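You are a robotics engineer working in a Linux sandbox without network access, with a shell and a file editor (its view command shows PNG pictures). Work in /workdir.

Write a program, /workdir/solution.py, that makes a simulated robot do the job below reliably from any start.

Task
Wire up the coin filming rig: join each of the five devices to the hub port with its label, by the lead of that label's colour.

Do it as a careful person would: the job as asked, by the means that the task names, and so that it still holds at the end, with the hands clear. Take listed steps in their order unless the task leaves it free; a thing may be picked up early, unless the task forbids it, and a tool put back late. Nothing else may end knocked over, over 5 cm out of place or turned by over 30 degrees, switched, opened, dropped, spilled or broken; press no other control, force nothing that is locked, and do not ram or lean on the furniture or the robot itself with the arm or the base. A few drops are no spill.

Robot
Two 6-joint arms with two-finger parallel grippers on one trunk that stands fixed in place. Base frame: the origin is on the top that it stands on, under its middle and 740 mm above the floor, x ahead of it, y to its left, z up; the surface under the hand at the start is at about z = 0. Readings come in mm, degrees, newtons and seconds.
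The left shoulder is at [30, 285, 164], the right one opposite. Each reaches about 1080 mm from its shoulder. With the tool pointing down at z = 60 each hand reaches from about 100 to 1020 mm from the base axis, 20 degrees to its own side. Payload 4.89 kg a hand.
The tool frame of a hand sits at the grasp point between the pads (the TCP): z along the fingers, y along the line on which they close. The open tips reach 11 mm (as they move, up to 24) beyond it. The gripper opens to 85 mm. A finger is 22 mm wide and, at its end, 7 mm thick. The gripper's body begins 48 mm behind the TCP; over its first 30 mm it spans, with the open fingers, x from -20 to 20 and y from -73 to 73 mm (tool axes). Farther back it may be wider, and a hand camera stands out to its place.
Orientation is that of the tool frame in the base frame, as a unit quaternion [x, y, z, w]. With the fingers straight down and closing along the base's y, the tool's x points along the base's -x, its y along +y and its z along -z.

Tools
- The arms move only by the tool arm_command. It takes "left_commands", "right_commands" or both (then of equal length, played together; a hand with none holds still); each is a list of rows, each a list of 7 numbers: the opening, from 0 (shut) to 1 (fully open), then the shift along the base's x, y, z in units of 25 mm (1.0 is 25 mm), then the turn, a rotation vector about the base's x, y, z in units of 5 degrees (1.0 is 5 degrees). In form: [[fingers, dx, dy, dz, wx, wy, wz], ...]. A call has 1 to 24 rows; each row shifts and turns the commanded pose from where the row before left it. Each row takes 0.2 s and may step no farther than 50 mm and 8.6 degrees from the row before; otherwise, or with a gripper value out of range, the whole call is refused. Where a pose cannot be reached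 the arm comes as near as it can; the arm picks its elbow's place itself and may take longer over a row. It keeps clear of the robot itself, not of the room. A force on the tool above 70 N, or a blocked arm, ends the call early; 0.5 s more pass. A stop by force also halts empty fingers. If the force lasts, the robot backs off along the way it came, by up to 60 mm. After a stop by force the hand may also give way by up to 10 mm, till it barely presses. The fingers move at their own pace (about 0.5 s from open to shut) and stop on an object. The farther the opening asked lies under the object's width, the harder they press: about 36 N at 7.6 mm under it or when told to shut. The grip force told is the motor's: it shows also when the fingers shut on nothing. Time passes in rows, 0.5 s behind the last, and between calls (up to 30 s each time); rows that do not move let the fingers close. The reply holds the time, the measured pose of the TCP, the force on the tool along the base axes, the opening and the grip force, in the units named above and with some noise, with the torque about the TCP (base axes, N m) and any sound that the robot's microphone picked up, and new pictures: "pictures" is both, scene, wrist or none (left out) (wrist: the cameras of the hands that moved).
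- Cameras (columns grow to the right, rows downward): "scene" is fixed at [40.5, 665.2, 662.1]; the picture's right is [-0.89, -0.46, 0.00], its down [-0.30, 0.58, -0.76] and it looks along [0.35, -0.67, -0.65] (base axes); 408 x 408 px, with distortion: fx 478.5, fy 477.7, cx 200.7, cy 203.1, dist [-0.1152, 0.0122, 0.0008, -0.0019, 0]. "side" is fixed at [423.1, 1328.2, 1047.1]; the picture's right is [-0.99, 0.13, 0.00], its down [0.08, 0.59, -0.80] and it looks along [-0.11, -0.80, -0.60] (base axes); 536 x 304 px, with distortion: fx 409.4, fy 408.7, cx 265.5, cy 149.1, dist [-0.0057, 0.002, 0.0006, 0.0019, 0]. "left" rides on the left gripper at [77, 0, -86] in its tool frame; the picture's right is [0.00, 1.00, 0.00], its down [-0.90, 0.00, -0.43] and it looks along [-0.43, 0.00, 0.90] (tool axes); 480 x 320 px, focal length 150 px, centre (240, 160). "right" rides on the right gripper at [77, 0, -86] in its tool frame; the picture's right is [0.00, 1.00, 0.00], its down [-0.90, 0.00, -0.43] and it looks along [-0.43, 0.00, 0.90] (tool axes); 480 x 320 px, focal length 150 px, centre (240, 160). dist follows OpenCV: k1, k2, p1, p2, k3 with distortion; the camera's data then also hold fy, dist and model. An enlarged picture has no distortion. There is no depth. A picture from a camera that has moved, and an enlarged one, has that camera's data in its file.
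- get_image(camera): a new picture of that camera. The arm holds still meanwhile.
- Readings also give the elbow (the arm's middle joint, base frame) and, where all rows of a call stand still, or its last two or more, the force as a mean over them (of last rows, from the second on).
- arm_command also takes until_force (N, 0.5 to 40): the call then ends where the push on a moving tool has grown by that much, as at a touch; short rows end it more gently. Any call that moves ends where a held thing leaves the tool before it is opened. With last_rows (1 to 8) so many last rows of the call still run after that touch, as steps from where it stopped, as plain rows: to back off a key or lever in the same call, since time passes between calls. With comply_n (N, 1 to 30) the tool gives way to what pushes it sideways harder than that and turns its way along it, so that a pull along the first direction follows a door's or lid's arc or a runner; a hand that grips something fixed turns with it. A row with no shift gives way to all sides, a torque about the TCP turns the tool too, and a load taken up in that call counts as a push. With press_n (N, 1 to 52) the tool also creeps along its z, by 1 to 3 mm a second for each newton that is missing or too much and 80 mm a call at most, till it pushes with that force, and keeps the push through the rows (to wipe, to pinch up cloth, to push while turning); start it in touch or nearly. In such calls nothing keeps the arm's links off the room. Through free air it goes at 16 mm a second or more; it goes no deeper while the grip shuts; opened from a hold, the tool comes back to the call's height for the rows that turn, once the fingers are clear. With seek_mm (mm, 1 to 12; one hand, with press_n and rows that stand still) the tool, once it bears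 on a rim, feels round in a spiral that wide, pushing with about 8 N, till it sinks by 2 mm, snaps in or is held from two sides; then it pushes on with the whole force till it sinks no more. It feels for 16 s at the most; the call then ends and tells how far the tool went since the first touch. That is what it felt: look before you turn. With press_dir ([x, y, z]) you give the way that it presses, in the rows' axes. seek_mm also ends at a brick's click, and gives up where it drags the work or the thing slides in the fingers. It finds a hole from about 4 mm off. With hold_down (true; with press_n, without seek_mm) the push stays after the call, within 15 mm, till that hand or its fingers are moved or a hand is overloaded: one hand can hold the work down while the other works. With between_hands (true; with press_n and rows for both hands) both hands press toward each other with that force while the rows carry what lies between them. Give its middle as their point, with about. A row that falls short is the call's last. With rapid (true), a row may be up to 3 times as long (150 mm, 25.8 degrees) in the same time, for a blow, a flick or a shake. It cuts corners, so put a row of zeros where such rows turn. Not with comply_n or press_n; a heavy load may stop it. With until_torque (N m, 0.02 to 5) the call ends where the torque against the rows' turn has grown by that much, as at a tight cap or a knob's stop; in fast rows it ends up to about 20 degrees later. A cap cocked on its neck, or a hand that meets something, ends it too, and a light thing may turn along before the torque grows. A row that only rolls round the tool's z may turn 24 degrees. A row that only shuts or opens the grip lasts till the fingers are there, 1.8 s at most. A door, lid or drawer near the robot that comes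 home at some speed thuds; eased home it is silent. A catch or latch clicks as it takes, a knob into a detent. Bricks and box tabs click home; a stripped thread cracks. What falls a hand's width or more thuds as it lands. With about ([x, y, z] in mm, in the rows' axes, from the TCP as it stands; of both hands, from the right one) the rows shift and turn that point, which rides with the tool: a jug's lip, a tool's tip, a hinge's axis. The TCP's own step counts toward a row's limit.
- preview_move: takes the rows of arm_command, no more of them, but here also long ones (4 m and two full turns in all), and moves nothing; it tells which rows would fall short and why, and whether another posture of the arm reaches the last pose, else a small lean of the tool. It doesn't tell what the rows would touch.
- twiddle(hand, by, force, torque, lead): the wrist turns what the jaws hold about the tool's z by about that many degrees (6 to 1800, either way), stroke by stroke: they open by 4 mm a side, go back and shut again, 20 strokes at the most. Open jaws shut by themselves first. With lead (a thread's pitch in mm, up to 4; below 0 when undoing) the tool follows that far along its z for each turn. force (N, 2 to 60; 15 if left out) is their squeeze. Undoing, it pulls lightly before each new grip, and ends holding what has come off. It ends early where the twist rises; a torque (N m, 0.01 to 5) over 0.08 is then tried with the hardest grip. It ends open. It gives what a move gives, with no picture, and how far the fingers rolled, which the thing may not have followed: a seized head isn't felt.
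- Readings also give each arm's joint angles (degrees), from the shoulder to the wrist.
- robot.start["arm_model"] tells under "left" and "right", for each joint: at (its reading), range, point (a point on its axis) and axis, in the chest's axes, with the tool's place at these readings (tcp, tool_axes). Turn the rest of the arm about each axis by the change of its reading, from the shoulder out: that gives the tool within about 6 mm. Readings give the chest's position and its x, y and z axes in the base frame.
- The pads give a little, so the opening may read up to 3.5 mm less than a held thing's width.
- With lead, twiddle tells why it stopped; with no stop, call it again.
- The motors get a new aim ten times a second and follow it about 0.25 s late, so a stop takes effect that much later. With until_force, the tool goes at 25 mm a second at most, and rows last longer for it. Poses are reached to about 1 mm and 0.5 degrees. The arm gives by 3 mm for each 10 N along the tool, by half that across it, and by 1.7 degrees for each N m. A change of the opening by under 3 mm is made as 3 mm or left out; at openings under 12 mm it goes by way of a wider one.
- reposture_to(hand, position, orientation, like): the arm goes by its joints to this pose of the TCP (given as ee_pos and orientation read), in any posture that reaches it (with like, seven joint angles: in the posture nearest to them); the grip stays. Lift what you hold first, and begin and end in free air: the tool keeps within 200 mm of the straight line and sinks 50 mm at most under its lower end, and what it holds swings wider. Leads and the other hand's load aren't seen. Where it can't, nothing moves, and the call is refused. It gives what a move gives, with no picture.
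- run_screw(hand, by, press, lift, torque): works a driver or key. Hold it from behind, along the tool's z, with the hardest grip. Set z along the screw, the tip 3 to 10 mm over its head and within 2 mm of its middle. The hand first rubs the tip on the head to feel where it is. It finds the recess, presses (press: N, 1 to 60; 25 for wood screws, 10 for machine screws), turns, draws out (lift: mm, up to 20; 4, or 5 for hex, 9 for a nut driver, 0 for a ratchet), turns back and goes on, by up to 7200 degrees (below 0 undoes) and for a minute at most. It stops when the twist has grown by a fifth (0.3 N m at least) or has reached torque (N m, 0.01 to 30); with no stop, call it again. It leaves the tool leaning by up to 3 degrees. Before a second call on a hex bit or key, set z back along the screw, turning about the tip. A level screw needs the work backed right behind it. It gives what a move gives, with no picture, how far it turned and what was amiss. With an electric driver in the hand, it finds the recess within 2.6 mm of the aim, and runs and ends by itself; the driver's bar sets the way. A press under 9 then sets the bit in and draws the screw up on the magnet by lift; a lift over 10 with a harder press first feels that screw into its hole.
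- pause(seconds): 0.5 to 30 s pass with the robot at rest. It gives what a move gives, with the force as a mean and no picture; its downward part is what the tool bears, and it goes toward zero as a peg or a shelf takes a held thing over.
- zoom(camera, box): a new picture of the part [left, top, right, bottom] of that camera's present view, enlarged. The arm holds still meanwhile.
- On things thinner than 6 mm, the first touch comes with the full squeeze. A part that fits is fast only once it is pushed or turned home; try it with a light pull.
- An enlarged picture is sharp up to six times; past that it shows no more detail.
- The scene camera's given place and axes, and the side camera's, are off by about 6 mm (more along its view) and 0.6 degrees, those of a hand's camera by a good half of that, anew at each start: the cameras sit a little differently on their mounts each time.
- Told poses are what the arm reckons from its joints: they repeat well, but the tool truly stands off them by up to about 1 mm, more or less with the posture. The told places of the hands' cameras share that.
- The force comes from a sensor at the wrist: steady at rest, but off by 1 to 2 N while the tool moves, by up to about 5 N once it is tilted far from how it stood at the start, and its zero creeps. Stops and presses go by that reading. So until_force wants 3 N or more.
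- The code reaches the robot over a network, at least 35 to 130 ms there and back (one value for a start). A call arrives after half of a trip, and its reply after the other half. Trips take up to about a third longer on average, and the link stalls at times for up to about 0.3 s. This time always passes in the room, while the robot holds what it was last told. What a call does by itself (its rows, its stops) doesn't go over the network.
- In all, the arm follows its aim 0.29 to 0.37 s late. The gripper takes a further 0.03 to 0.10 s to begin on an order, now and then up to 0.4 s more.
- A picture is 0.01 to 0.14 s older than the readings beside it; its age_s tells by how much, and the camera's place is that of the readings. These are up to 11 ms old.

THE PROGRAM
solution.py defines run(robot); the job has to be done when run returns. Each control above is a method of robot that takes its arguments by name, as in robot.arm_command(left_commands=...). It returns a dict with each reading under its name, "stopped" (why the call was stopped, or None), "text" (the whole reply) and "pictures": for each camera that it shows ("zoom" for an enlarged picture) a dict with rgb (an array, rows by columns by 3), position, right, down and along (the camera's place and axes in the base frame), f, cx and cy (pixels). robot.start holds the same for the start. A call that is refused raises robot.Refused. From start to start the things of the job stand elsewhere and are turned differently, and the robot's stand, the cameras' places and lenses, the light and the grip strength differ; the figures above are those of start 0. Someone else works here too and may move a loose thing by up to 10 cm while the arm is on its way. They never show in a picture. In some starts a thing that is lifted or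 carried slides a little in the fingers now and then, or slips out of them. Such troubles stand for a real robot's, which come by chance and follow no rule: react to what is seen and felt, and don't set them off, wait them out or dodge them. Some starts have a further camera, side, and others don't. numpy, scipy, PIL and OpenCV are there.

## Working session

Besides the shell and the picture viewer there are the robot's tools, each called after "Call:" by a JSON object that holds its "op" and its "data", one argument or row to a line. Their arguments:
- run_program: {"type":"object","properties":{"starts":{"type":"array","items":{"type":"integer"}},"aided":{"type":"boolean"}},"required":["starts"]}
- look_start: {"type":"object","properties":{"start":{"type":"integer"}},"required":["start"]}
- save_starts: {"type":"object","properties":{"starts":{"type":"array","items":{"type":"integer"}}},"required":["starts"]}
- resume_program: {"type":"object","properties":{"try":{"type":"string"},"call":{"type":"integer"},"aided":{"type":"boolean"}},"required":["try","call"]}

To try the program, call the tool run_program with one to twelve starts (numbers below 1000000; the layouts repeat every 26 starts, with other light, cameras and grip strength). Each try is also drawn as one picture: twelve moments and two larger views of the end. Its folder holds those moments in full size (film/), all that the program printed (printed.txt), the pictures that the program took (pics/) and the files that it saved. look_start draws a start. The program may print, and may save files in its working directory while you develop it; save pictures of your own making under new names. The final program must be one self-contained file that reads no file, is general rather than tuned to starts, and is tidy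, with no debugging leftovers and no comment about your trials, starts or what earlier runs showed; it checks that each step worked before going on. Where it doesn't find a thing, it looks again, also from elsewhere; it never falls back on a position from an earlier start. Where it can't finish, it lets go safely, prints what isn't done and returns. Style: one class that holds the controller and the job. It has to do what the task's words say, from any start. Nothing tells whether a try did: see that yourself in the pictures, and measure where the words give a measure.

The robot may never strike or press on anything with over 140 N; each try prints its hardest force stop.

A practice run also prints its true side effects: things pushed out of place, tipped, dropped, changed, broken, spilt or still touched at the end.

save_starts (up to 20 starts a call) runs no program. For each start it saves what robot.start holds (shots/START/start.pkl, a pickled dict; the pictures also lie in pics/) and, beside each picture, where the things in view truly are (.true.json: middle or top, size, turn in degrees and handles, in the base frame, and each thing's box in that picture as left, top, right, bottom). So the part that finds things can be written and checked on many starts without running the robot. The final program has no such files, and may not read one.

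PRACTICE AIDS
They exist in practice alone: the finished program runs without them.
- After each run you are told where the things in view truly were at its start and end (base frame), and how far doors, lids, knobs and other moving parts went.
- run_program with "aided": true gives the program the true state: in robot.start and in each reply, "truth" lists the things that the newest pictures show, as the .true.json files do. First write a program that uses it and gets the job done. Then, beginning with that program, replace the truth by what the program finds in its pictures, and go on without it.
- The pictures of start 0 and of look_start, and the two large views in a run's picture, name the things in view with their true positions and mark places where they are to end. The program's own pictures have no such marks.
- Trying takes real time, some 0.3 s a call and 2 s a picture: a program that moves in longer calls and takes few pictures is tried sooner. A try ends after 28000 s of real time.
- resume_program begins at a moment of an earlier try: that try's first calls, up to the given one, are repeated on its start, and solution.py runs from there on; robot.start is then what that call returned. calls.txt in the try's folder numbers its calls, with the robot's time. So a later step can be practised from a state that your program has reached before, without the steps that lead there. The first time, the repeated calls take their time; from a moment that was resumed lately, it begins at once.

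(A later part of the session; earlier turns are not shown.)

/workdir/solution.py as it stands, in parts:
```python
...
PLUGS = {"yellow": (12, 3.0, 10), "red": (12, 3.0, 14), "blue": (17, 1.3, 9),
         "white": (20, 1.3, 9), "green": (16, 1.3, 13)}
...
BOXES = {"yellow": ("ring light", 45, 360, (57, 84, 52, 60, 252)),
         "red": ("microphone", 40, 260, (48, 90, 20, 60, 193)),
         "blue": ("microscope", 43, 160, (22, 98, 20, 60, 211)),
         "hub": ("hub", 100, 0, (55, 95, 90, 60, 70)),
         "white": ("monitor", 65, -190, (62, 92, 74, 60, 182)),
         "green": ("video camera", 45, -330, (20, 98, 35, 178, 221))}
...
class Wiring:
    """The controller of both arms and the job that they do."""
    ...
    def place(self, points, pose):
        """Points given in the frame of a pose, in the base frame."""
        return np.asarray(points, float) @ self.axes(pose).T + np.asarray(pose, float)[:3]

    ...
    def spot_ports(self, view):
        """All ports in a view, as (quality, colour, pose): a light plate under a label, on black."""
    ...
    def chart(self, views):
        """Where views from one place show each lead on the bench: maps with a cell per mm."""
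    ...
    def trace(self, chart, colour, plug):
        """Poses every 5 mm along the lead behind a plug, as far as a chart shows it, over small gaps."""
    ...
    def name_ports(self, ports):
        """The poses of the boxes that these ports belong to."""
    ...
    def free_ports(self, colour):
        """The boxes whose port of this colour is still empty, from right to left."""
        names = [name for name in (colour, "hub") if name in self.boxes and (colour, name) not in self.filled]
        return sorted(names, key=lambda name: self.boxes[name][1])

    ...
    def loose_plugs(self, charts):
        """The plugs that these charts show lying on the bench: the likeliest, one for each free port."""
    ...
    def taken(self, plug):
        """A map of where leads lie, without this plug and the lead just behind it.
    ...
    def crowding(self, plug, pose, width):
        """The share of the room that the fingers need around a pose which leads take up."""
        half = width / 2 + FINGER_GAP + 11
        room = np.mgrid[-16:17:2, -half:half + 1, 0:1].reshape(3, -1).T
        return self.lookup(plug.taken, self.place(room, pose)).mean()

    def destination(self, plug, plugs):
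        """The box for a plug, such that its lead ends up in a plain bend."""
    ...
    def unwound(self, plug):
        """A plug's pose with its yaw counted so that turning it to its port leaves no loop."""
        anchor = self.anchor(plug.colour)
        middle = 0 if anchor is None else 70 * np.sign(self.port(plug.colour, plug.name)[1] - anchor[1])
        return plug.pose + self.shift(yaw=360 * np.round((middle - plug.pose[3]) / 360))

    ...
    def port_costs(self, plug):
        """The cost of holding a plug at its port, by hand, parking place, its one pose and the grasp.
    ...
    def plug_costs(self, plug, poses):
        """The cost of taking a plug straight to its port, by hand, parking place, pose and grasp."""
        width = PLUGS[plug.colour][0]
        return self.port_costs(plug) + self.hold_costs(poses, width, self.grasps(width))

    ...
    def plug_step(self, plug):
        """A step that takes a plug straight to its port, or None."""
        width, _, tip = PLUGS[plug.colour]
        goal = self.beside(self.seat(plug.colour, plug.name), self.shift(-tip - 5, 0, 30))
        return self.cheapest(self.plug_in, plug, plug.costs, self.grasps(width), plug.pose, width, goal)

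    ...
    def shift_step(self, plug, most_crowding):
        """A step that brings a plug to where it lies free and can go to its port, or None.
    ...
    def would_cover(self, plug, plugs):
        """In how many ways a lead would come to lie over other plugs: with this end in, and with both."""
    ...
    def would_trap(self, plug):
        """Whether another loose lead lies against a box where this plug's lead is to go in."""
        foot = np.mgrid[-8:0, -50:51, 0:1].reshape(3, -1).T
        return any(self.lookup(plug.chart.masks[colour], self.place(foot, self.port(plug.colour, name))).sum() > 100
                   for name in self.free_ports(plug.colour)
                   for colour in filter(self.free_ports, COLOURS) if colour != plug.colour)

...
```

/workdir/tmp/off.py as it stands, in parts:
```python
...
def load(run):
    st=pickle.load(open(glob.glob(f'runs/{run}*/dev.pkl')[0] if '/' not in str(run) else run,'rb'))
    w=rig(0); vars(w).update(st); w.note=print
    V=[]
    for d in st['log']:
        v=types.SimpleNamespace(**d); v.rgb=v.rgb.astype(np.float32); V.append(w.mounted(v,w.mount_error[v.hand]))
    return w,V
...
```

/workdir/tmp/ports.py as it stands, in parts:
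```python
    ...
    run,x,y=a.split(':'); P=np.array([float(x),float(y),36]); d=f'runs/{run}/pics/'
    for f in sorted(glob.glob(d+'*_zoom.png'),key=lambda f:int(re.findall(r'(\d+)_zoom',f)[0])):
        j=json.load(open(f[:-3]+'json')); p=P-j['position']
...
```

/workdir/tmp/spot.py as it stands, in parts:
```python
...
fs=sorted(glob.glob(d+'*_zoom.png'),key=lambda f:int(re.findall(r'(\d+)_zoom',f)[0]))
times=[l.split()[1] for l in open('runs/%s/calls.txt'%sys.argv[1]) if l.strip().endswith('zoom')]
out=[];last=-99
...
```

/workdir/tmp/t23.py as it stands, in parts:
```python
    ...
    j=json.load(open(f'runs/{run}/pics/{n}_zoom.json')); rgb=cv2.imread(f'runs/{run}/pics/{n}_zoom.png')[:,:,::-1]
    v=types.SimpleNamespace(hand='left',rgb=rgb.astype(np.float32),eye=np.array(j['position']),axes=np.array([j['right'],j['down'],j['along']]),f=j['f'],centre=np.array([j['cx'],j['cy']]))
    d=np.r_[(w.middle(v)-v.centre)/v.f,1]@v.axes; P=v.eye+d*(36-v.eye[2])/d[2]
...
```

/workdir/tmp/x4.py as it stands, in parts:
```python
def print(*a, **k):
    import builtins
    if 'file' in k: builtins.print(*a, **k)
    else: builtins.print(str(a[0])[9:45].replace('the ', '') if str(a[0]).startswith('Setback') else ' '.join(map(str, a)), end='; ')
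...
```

```bash
cd /workdir && cat > tmp/seq451.py <<'E'
import glob,json,re,cv2,sys,numpy as np
run='runs/057_start451/'
calls=[l.split() for l in open(run+'calls.txt')]
zt=[float(c[1]) for c in calls if c[3]=='zoom']
fs=sorted(glob.glob(run+'pics/*_zoom.png'),key=lambda f:int(re.findall(r'(\d+)_zoom',f)[0]))
print(len(zt),len(fs))
# top-down maps from the left hand's look round
groups=[]
for t,f in zip(zt,fs):
    j=json.load(open(f[:-3]+'json'))
    if abs(j['position'][1]-286)<5 and abs(j['position'][0]-193)<12:
        if groups and t-groups[-1][0]<3: groups[-1][1].append((f,j))
        else: groups.append((t,[(f,j)]))
groups=[g for g in groups if len(g[1])==4]
print([int(g[0]) for g in groups])
lo,hi=float(sys.argv[1]),float(sys.argv[2])
sel=[g for g in groups if lo<=g[0]<=hi]
sel=[sel[int(i)] for i in np.linspace(0,len(sel)-1,min(12,len(sel)))]
X,Y=np.mgrid[130:450,60:500]
P=np.stack([X,Y,6+0*X],-1).astype(float)
out=[]
for t,g in sel:
    m=np.zeros(X.shape+(3,),np.uint8)
    for f,j in g:
        im=cv2.imread(f); p=P-j['position']; z=p@j['along']
        u=j['cx']+j['f']*(p@j['right'])/z; v=j['cy']+j['f']*(p@j['down'])/z
        ok=(u>0)&(u<im.shape[1]-1)&(v>0)&(v<im.shape[0]-1)
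        m[ok]=cv2.remap(im,np.float32(u),np.float32(v),cv2.INTER_LINEAR)[ok]
    cv2.putText(m,str(int(t)),(5,20),0,.7,(0,255,0),2); out.append(m)
while len(out)%3: out.append(0*out[0])
cv2.imwrite('tmp/m2.png',np.vstack([np.hstack(out[k:k+3]) for k in range(0,len(out),3)]))
E
python3 tmp/seq451.py 340 1000
```

```text
1701 1701
[44, 90, 202, 245, 300, 398, 440, 492, 554, 613, 674, 735, 780, 847, 905, 945, 1002, 1073, 1141, 1173, 1205, 1256, 1302, 1330, 1360, 1397, 1428, 1458, 1520, 1565, 1584, 1616, 1659, 1703, 1881, 1957, 2010, 2049, 2140, 2229, 2273, 2360, 2397, 2441, 2528, 2563, 2603, 2642, 2665, 2696, 2737, 2820, 2910, 2945, 2965, 3005, 3029, 3061, 3108, 3198, 3232, 3320, 3362, 3404, 3446, 3486, 3531, 3567, 3616, 3701, 3785]
```

View /workdir/tmp/m2.png

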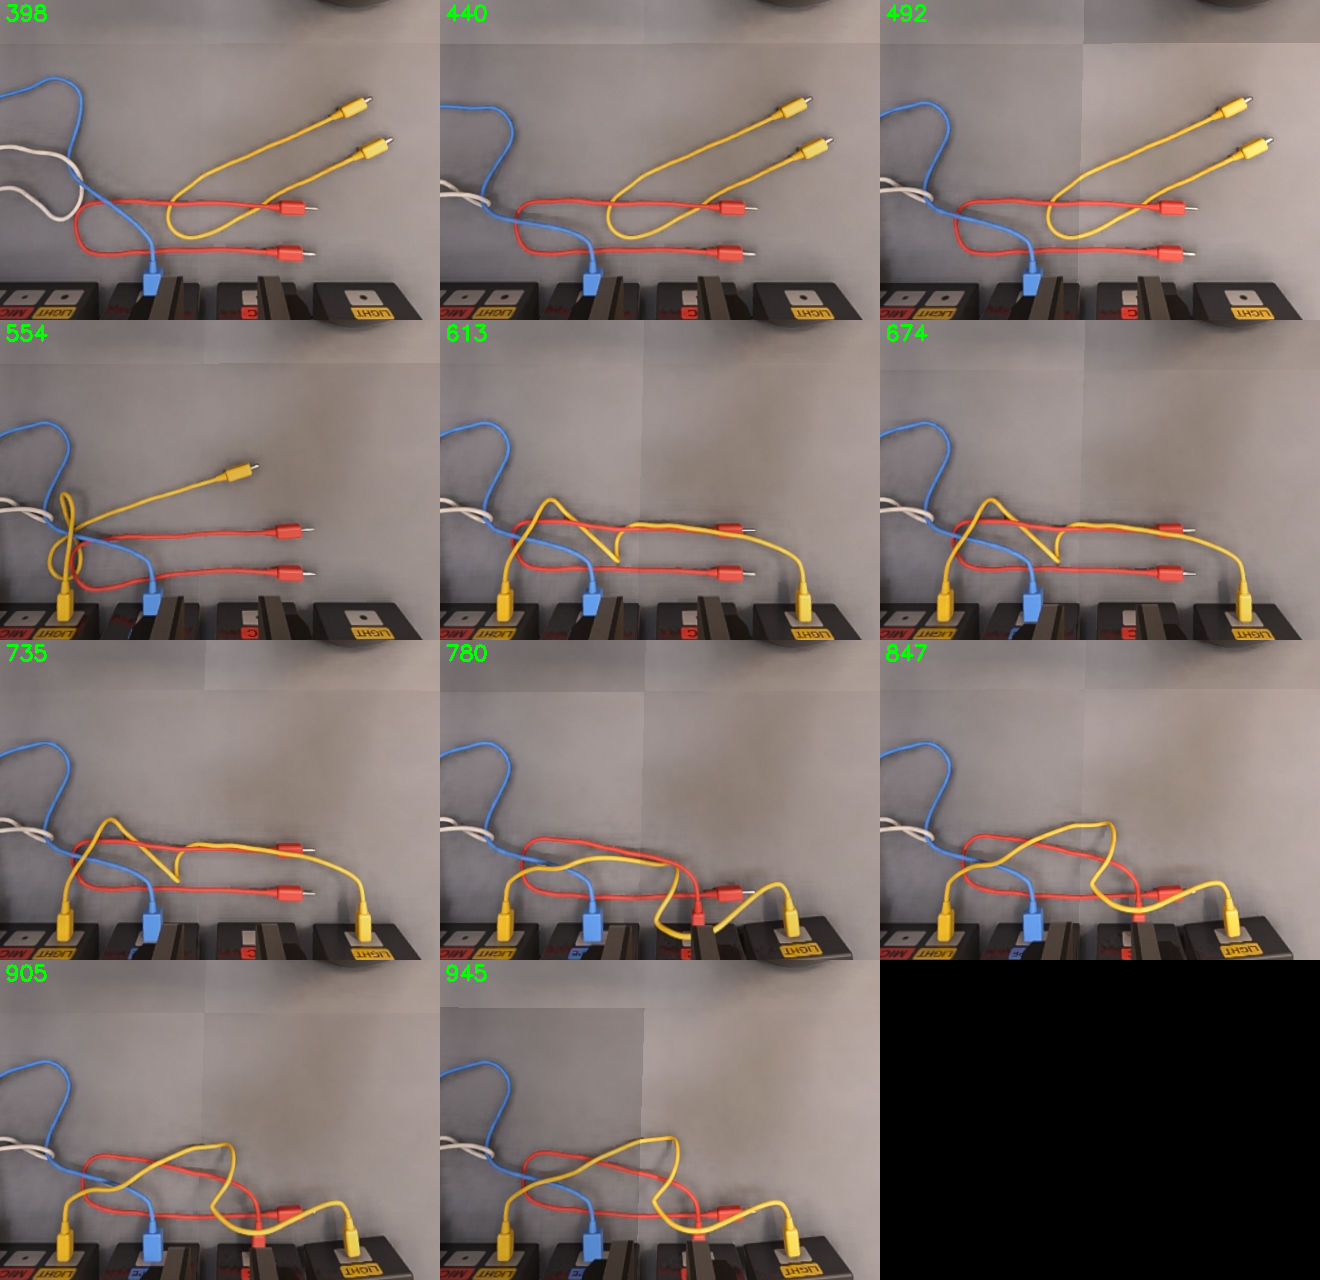

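```bash
cd /workdir && cat > tmp/why451.py <<'E'
import glob,json,re,cv2,sys,pickle,numpy as np,time
from types import SimpleNamespace
sys.path.insert(0,'/workdir')
import importlib.util
spec=importlib.util.spec_from_file_location('s',sys.argv[1]); S=importlib.util.module_from_spec(spec); spec.loader.exec_module(S)
run='runs/057_start451/'
calls=[l.split() for l in open(run+'calls.txt')]
zt=[float(c[1]) for c in calls if c[3]=='zoom']
fs=sorted(glob.glob(run+'pics/*_zoom.png'),key=lambda f:int(re.findall(r'(\d+)_zoom',f)[0]))
start=pickle.load(open('shots/9/start.pkl','rb'))
w=S.Wiring(SimpleNamespace(start=start))
def view(f):
    j=json.load(open(f[:-3]+'json'))
    return SimpleNamespace(rgb=cv2.imread(f)[...,::-1].astype(np.float32),eye=np.array(j['position']),axes=np.array([j['right'],j['down'],j['along']]),f=j['f'],centre=np.array([j['cx'],j['cy']]),hand='left')
ports=[]
for t,f in zip(zt,fs):
    if 39<t<41: ports+=w.spot_ports(view(f))
w.boxes.update(w.name_ports(ports)); print({k:np.round(v[:4],1).tolist() for k,v in w.boxes.items()})
w.bench=np.array([max(w.place([[100,y*S.BOXES[n][1],0] for y in(-1,1)],b)[:,0].max() for n,b in w.boxes.items())-100,100.])
print(w.bench)
for T,filled in ((44,[]),(492,[(c,n) for c in('white','blue') for n in(c,'hub')])):
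    w.filled=set(filled)
    sel=[f for t,f in zip(zt,fs) if T-0.5<=t<T+4][:8]
    charts=[w.chart([view(f) for f in sel[:4]]),w.chart([view(f) for f in sel[4:]])]
    plugs=w.loose_plugs(charts)
    print('T',T,len(sel))
    for plug in plugs:
        plug.name=w.destination(plug,plugs); plug.pose=w.unwound(plug); plug.lead=w.trace(plug.chart,plug.colour,plug.pose)
        plug.taken,plug.costs=w.taken(plug),w.plug_costs(plug,plug.pose)[:,:,0]
        rank=(1500*len(w.free_ports(plug.colour))-3*np.mean(plug.lead[:40],0)[0]+450*w.would_cover(plug,plugs)+300*max(1.8-plug.quality,0)+1400*w.would_trap(plug))
        print(plug.colour,plug.name,np.round(plug.pose[:4]),'q%.2f'%plug.quality,'rank %.0f'%rank,'cover',w.would_cover(plug,plugs),'trap',w.would_trap(plug),'crowd %.2f'%w.crowding(plug,plug.pose,S.PLUGS[plug.colour][0]),'cost %.1f'%plug.costs.min(),'port %.1f'%w.port_costs(plug).min())
        if plug.colour=='red':
            print('   plug_step',bool(w.plug_step(plug)),'shift',bool(w.shift_step(plug,0.08)),bool(w.shift_step(plug,np.inf)))
E
time python3 tmp/why451.py solution.py
```

```text
{'hub': [412.3, 59.9, 29.4, 0.0], 'red': [414.2, 316.8, 27.7, -0.2], 'yellow': [413.3, 414.9, 29.2, -0.2], 'blue': [414.6, 217.9, 26.9, -0.1], 'white': [412.1, -136.5, 32.3, 0.2], 'green': [403.0, -280.9, 30.7, 1.6]}
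[414.67197989 100.        ]
T 44 8
green hub [ 137. -282.    6. -117.] q2.40 rank 3323 cover 2 trap False crowd 0.03 cost 9.0 port 0.2
yellow yellow [238. 414.   6. 117.] q2.40 rank 3035 cover 2 trap False crowd 0.00 cost inf port 1.6
red red [338. 352.   6.  88.] q2.40 rank 2456 cover 1 trap False crowd 0.08 cost 6.8 port 1.0
   plug_step True shift True True
yellow hub [278. 434.   6. 117.] q2.40 rank 2460 cover 1 trap False crowd 0.00 cost inf port -1.4
red hub [383. 350.   6.  88.] q2.40 rank 1870 cover 0 trap False crowd 0.00 cost inf port -1.0
   plug_step False shift False True
green green [  96. -261.    6. -118.] q2.30 rank 3448 cover 2 trap False crowd 0.03 cost 11.4 port 2.8
blue hub [ 218.  -51.    6. -103.] q2.40 rank 2271 cover 0 trap False crowd 0.00 cost -0.1 port -0.6
blue blue [ 263.  -61.    6. -102.] q2.40 rank 2134 cover 0 trap False crowd 0.06 cost 2.7 port 2.1
white white [ 280. -207.    6.  -81.] q2.08 rank 2610 cover 1 trap False crowd 0.00 cost 3.4 port 1.4
white hub [ 327. -204.    6.  -85.] q2.01 rank 2018 cover 0 trap False crowd 0.00 cost 1.8 port -0.2
T 492 8
green hub [ 137. -282.    6. -117.] q2.40 rank 2420 cover 0 trap False crowd 0.03 cost 9.0 port 0.2
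yellow yellow [238. 413.   6. 117.] q2.40 rank 3035 cover 2 trap False crowd 0.00 cost inf port 1.6
red red [338. 352.   6.  88.] q2.40 rank 2449 cover 1 trap False crowd 0.07 cost 6.6 port 1.0
   plug_step True shift True True
yellow hub [278. 434.   6. 117.] q2.40 rank 2459 cover 1 trap False crowd 0.00 cost 10.1 port -1.4
red hub [383. 350.   6.  88.] q2.40 rank 1859 cover 0 trap False crowd 0.01 cost inf port -1.0
   plug_step False shift False True
green green [  97. -260.    6. -119.] q2.32 rank 2538 cover 0 trap False crowd 0.05 cost 11.4 port 2.8
real	0m11.200s
user	0m10.390s
sys	0m0.911s
```

```bash
cd /workdir && python3 tmp/seq451.py 1130 1900 >/dev/null; cmp solution.py runs/057_start451/solution.py && cmp solution.py runs/056_start428/solution.py && echo same file; grep -l Setback runs/05[67]_start*/printed.txt | wc -l; grep -l "slid in\|left the tool\|leaves the tool" runs/05[67]_start*/printed.txt; grep -l "blocked" runs/05[67]_start*/printed.txt; grep -l "Not done" runs/05[67]_start*/printed.txt
```

```text
same file
13
runs/057_start448/printed.txt
runs/057_start451/printed.txt
runs/057_start451/printed.txt
runs/057_start451/printed.txt
```

View /workdir/tmp/m2.png

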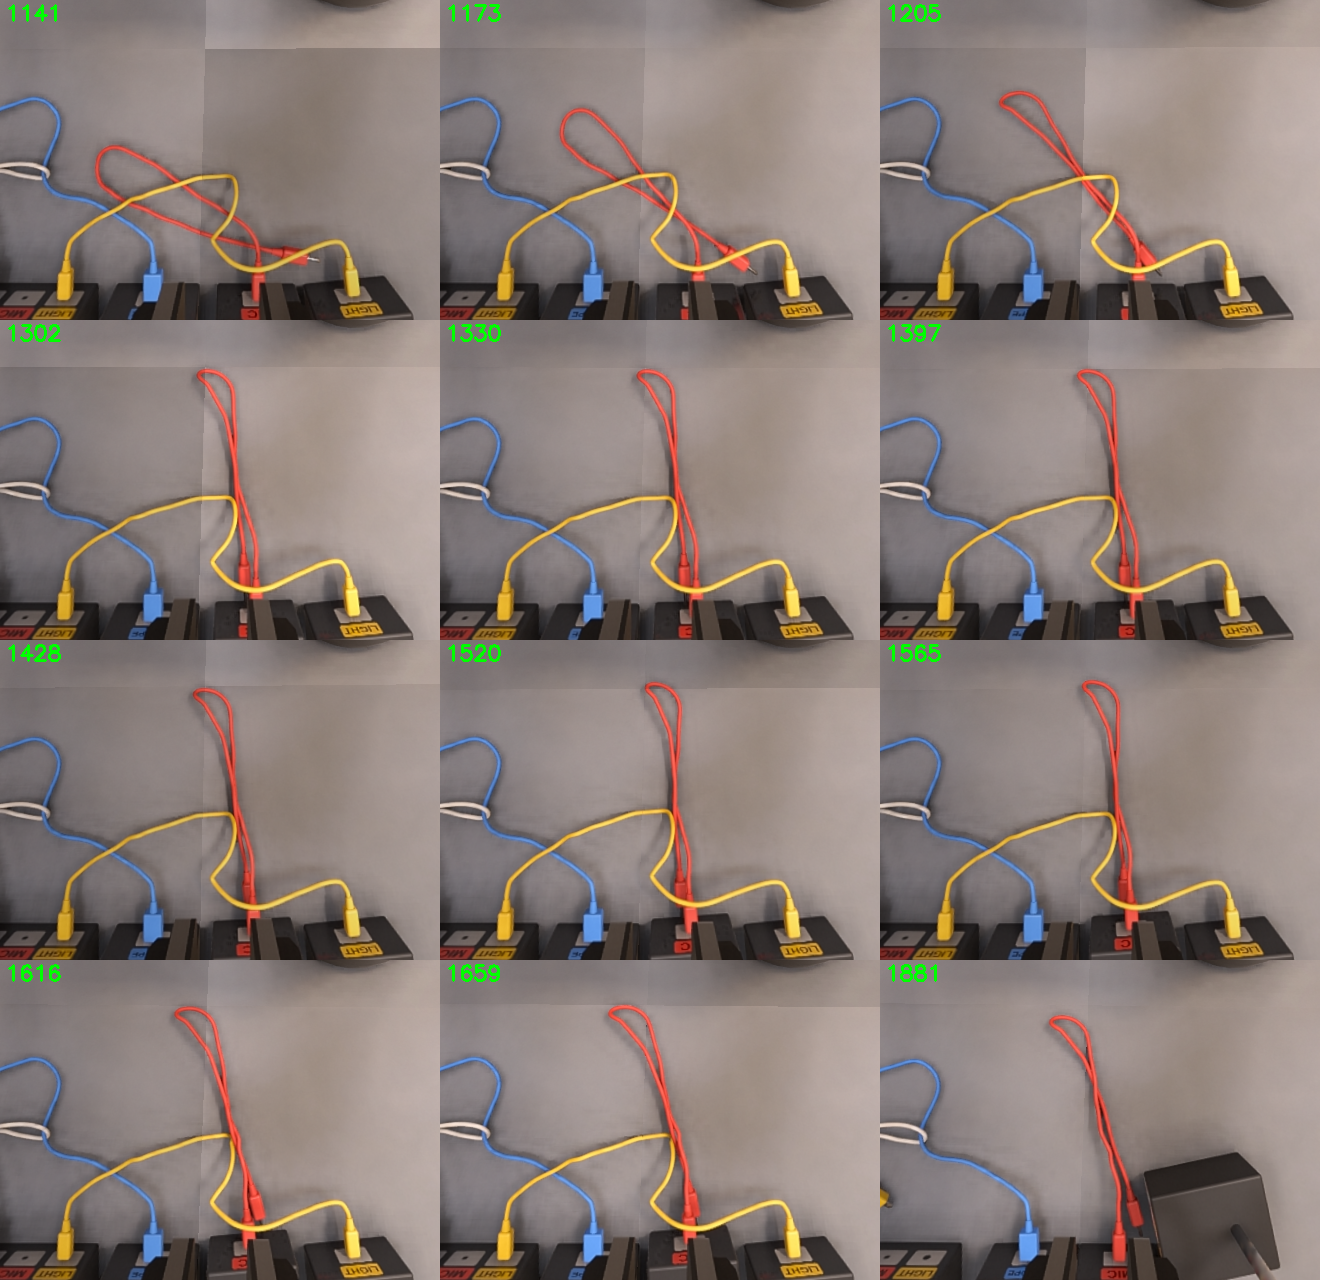

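```bash
cd /workdir && python3 - <<'E'
import glob,json,re,cv2,numpy as np
run='runs/057_start451/'
calls=[l.split() for l in open(run+'calls.txt')]
zt=[float(c[1]) for c in calls if c[3]=='zoom']
fs=sorted(glob.glob(run+'pics/*_zoom.png'),key=lambda f:int(re.findall(r'(\d+)_zoom',f)[0]))
sel=[(t,f) for t,f in zip(zt,fs) if 1690<t<1881]
print(len(sel))
out=[]
for t,f in sel[:48]:
    im=cv2.resize(cv2.imread(f),(240,160),interpolation=cv2.INTER_AREA); cv2.putText(im,str(int(t)),(3,16),0,.55,(0,255,0),2); out.append(im)
while len(out)%6: out.append(0*out[0])
cv2.imwrite('tmp/m2.png',np.vstack([np.hstack(out[k:k+6]) for k in range(0,len(out),6)]))
E
```

```text
65
```

View /workdir/tmp/m2.png

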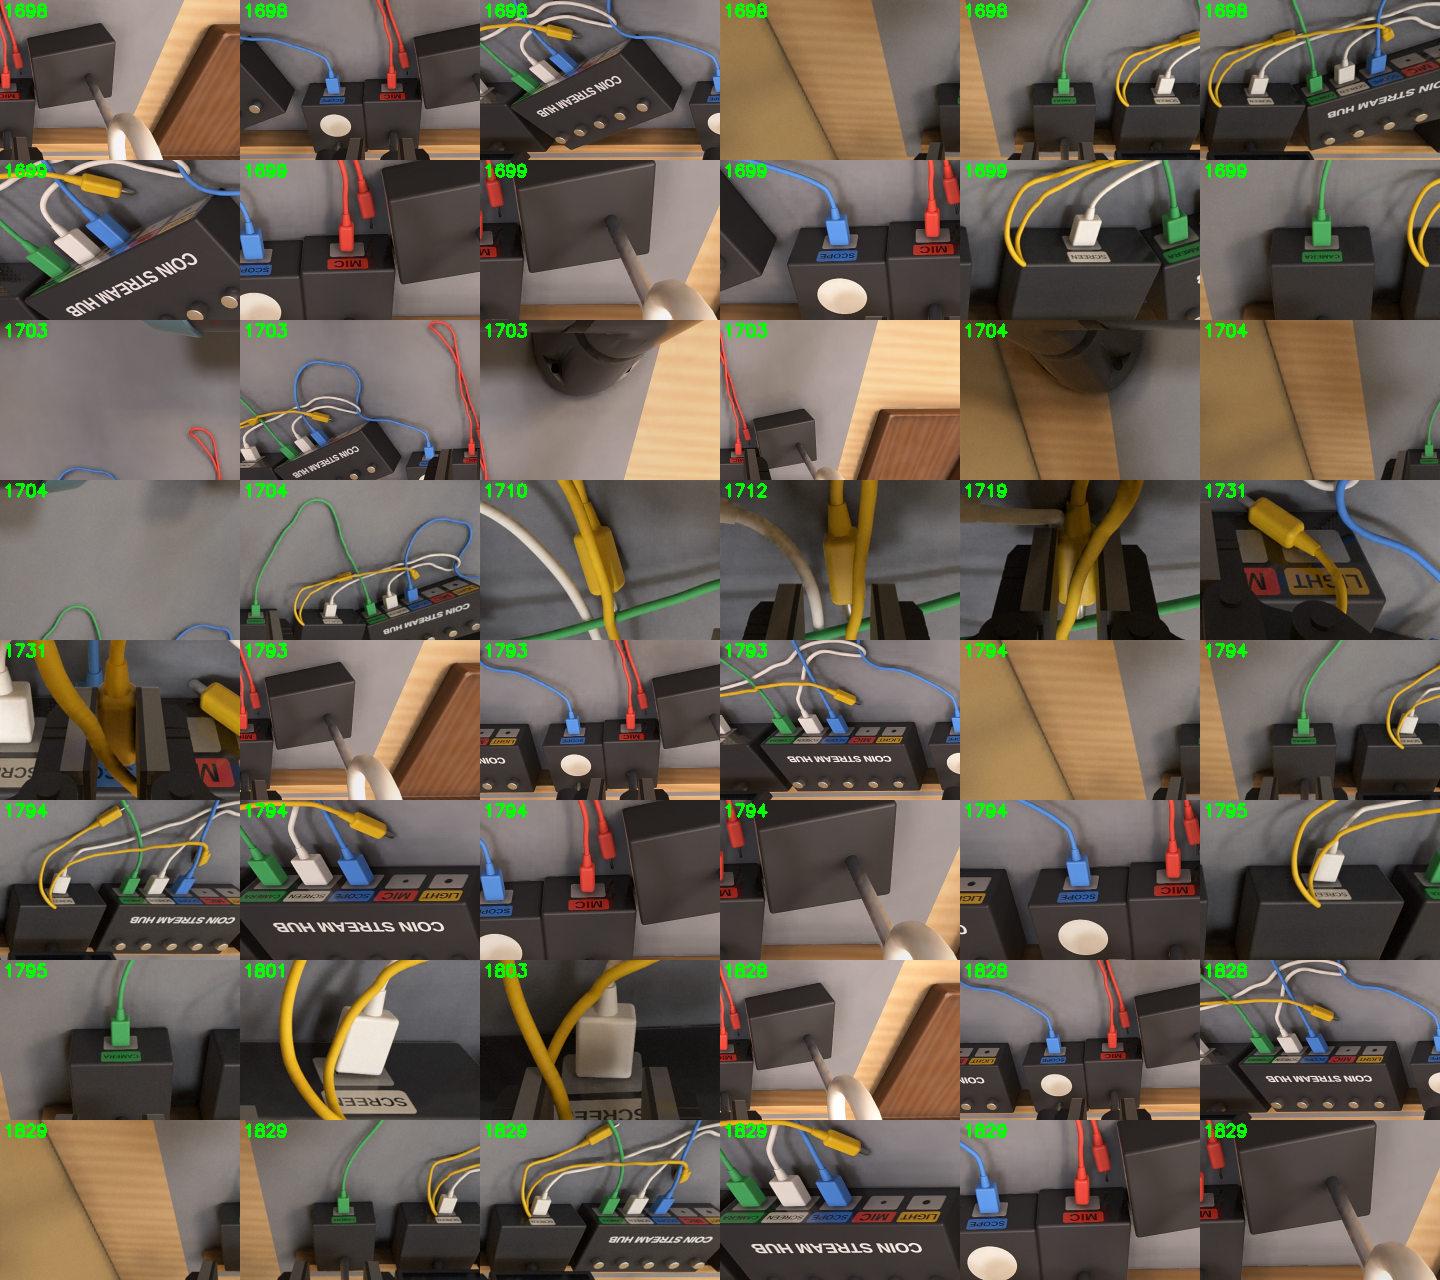

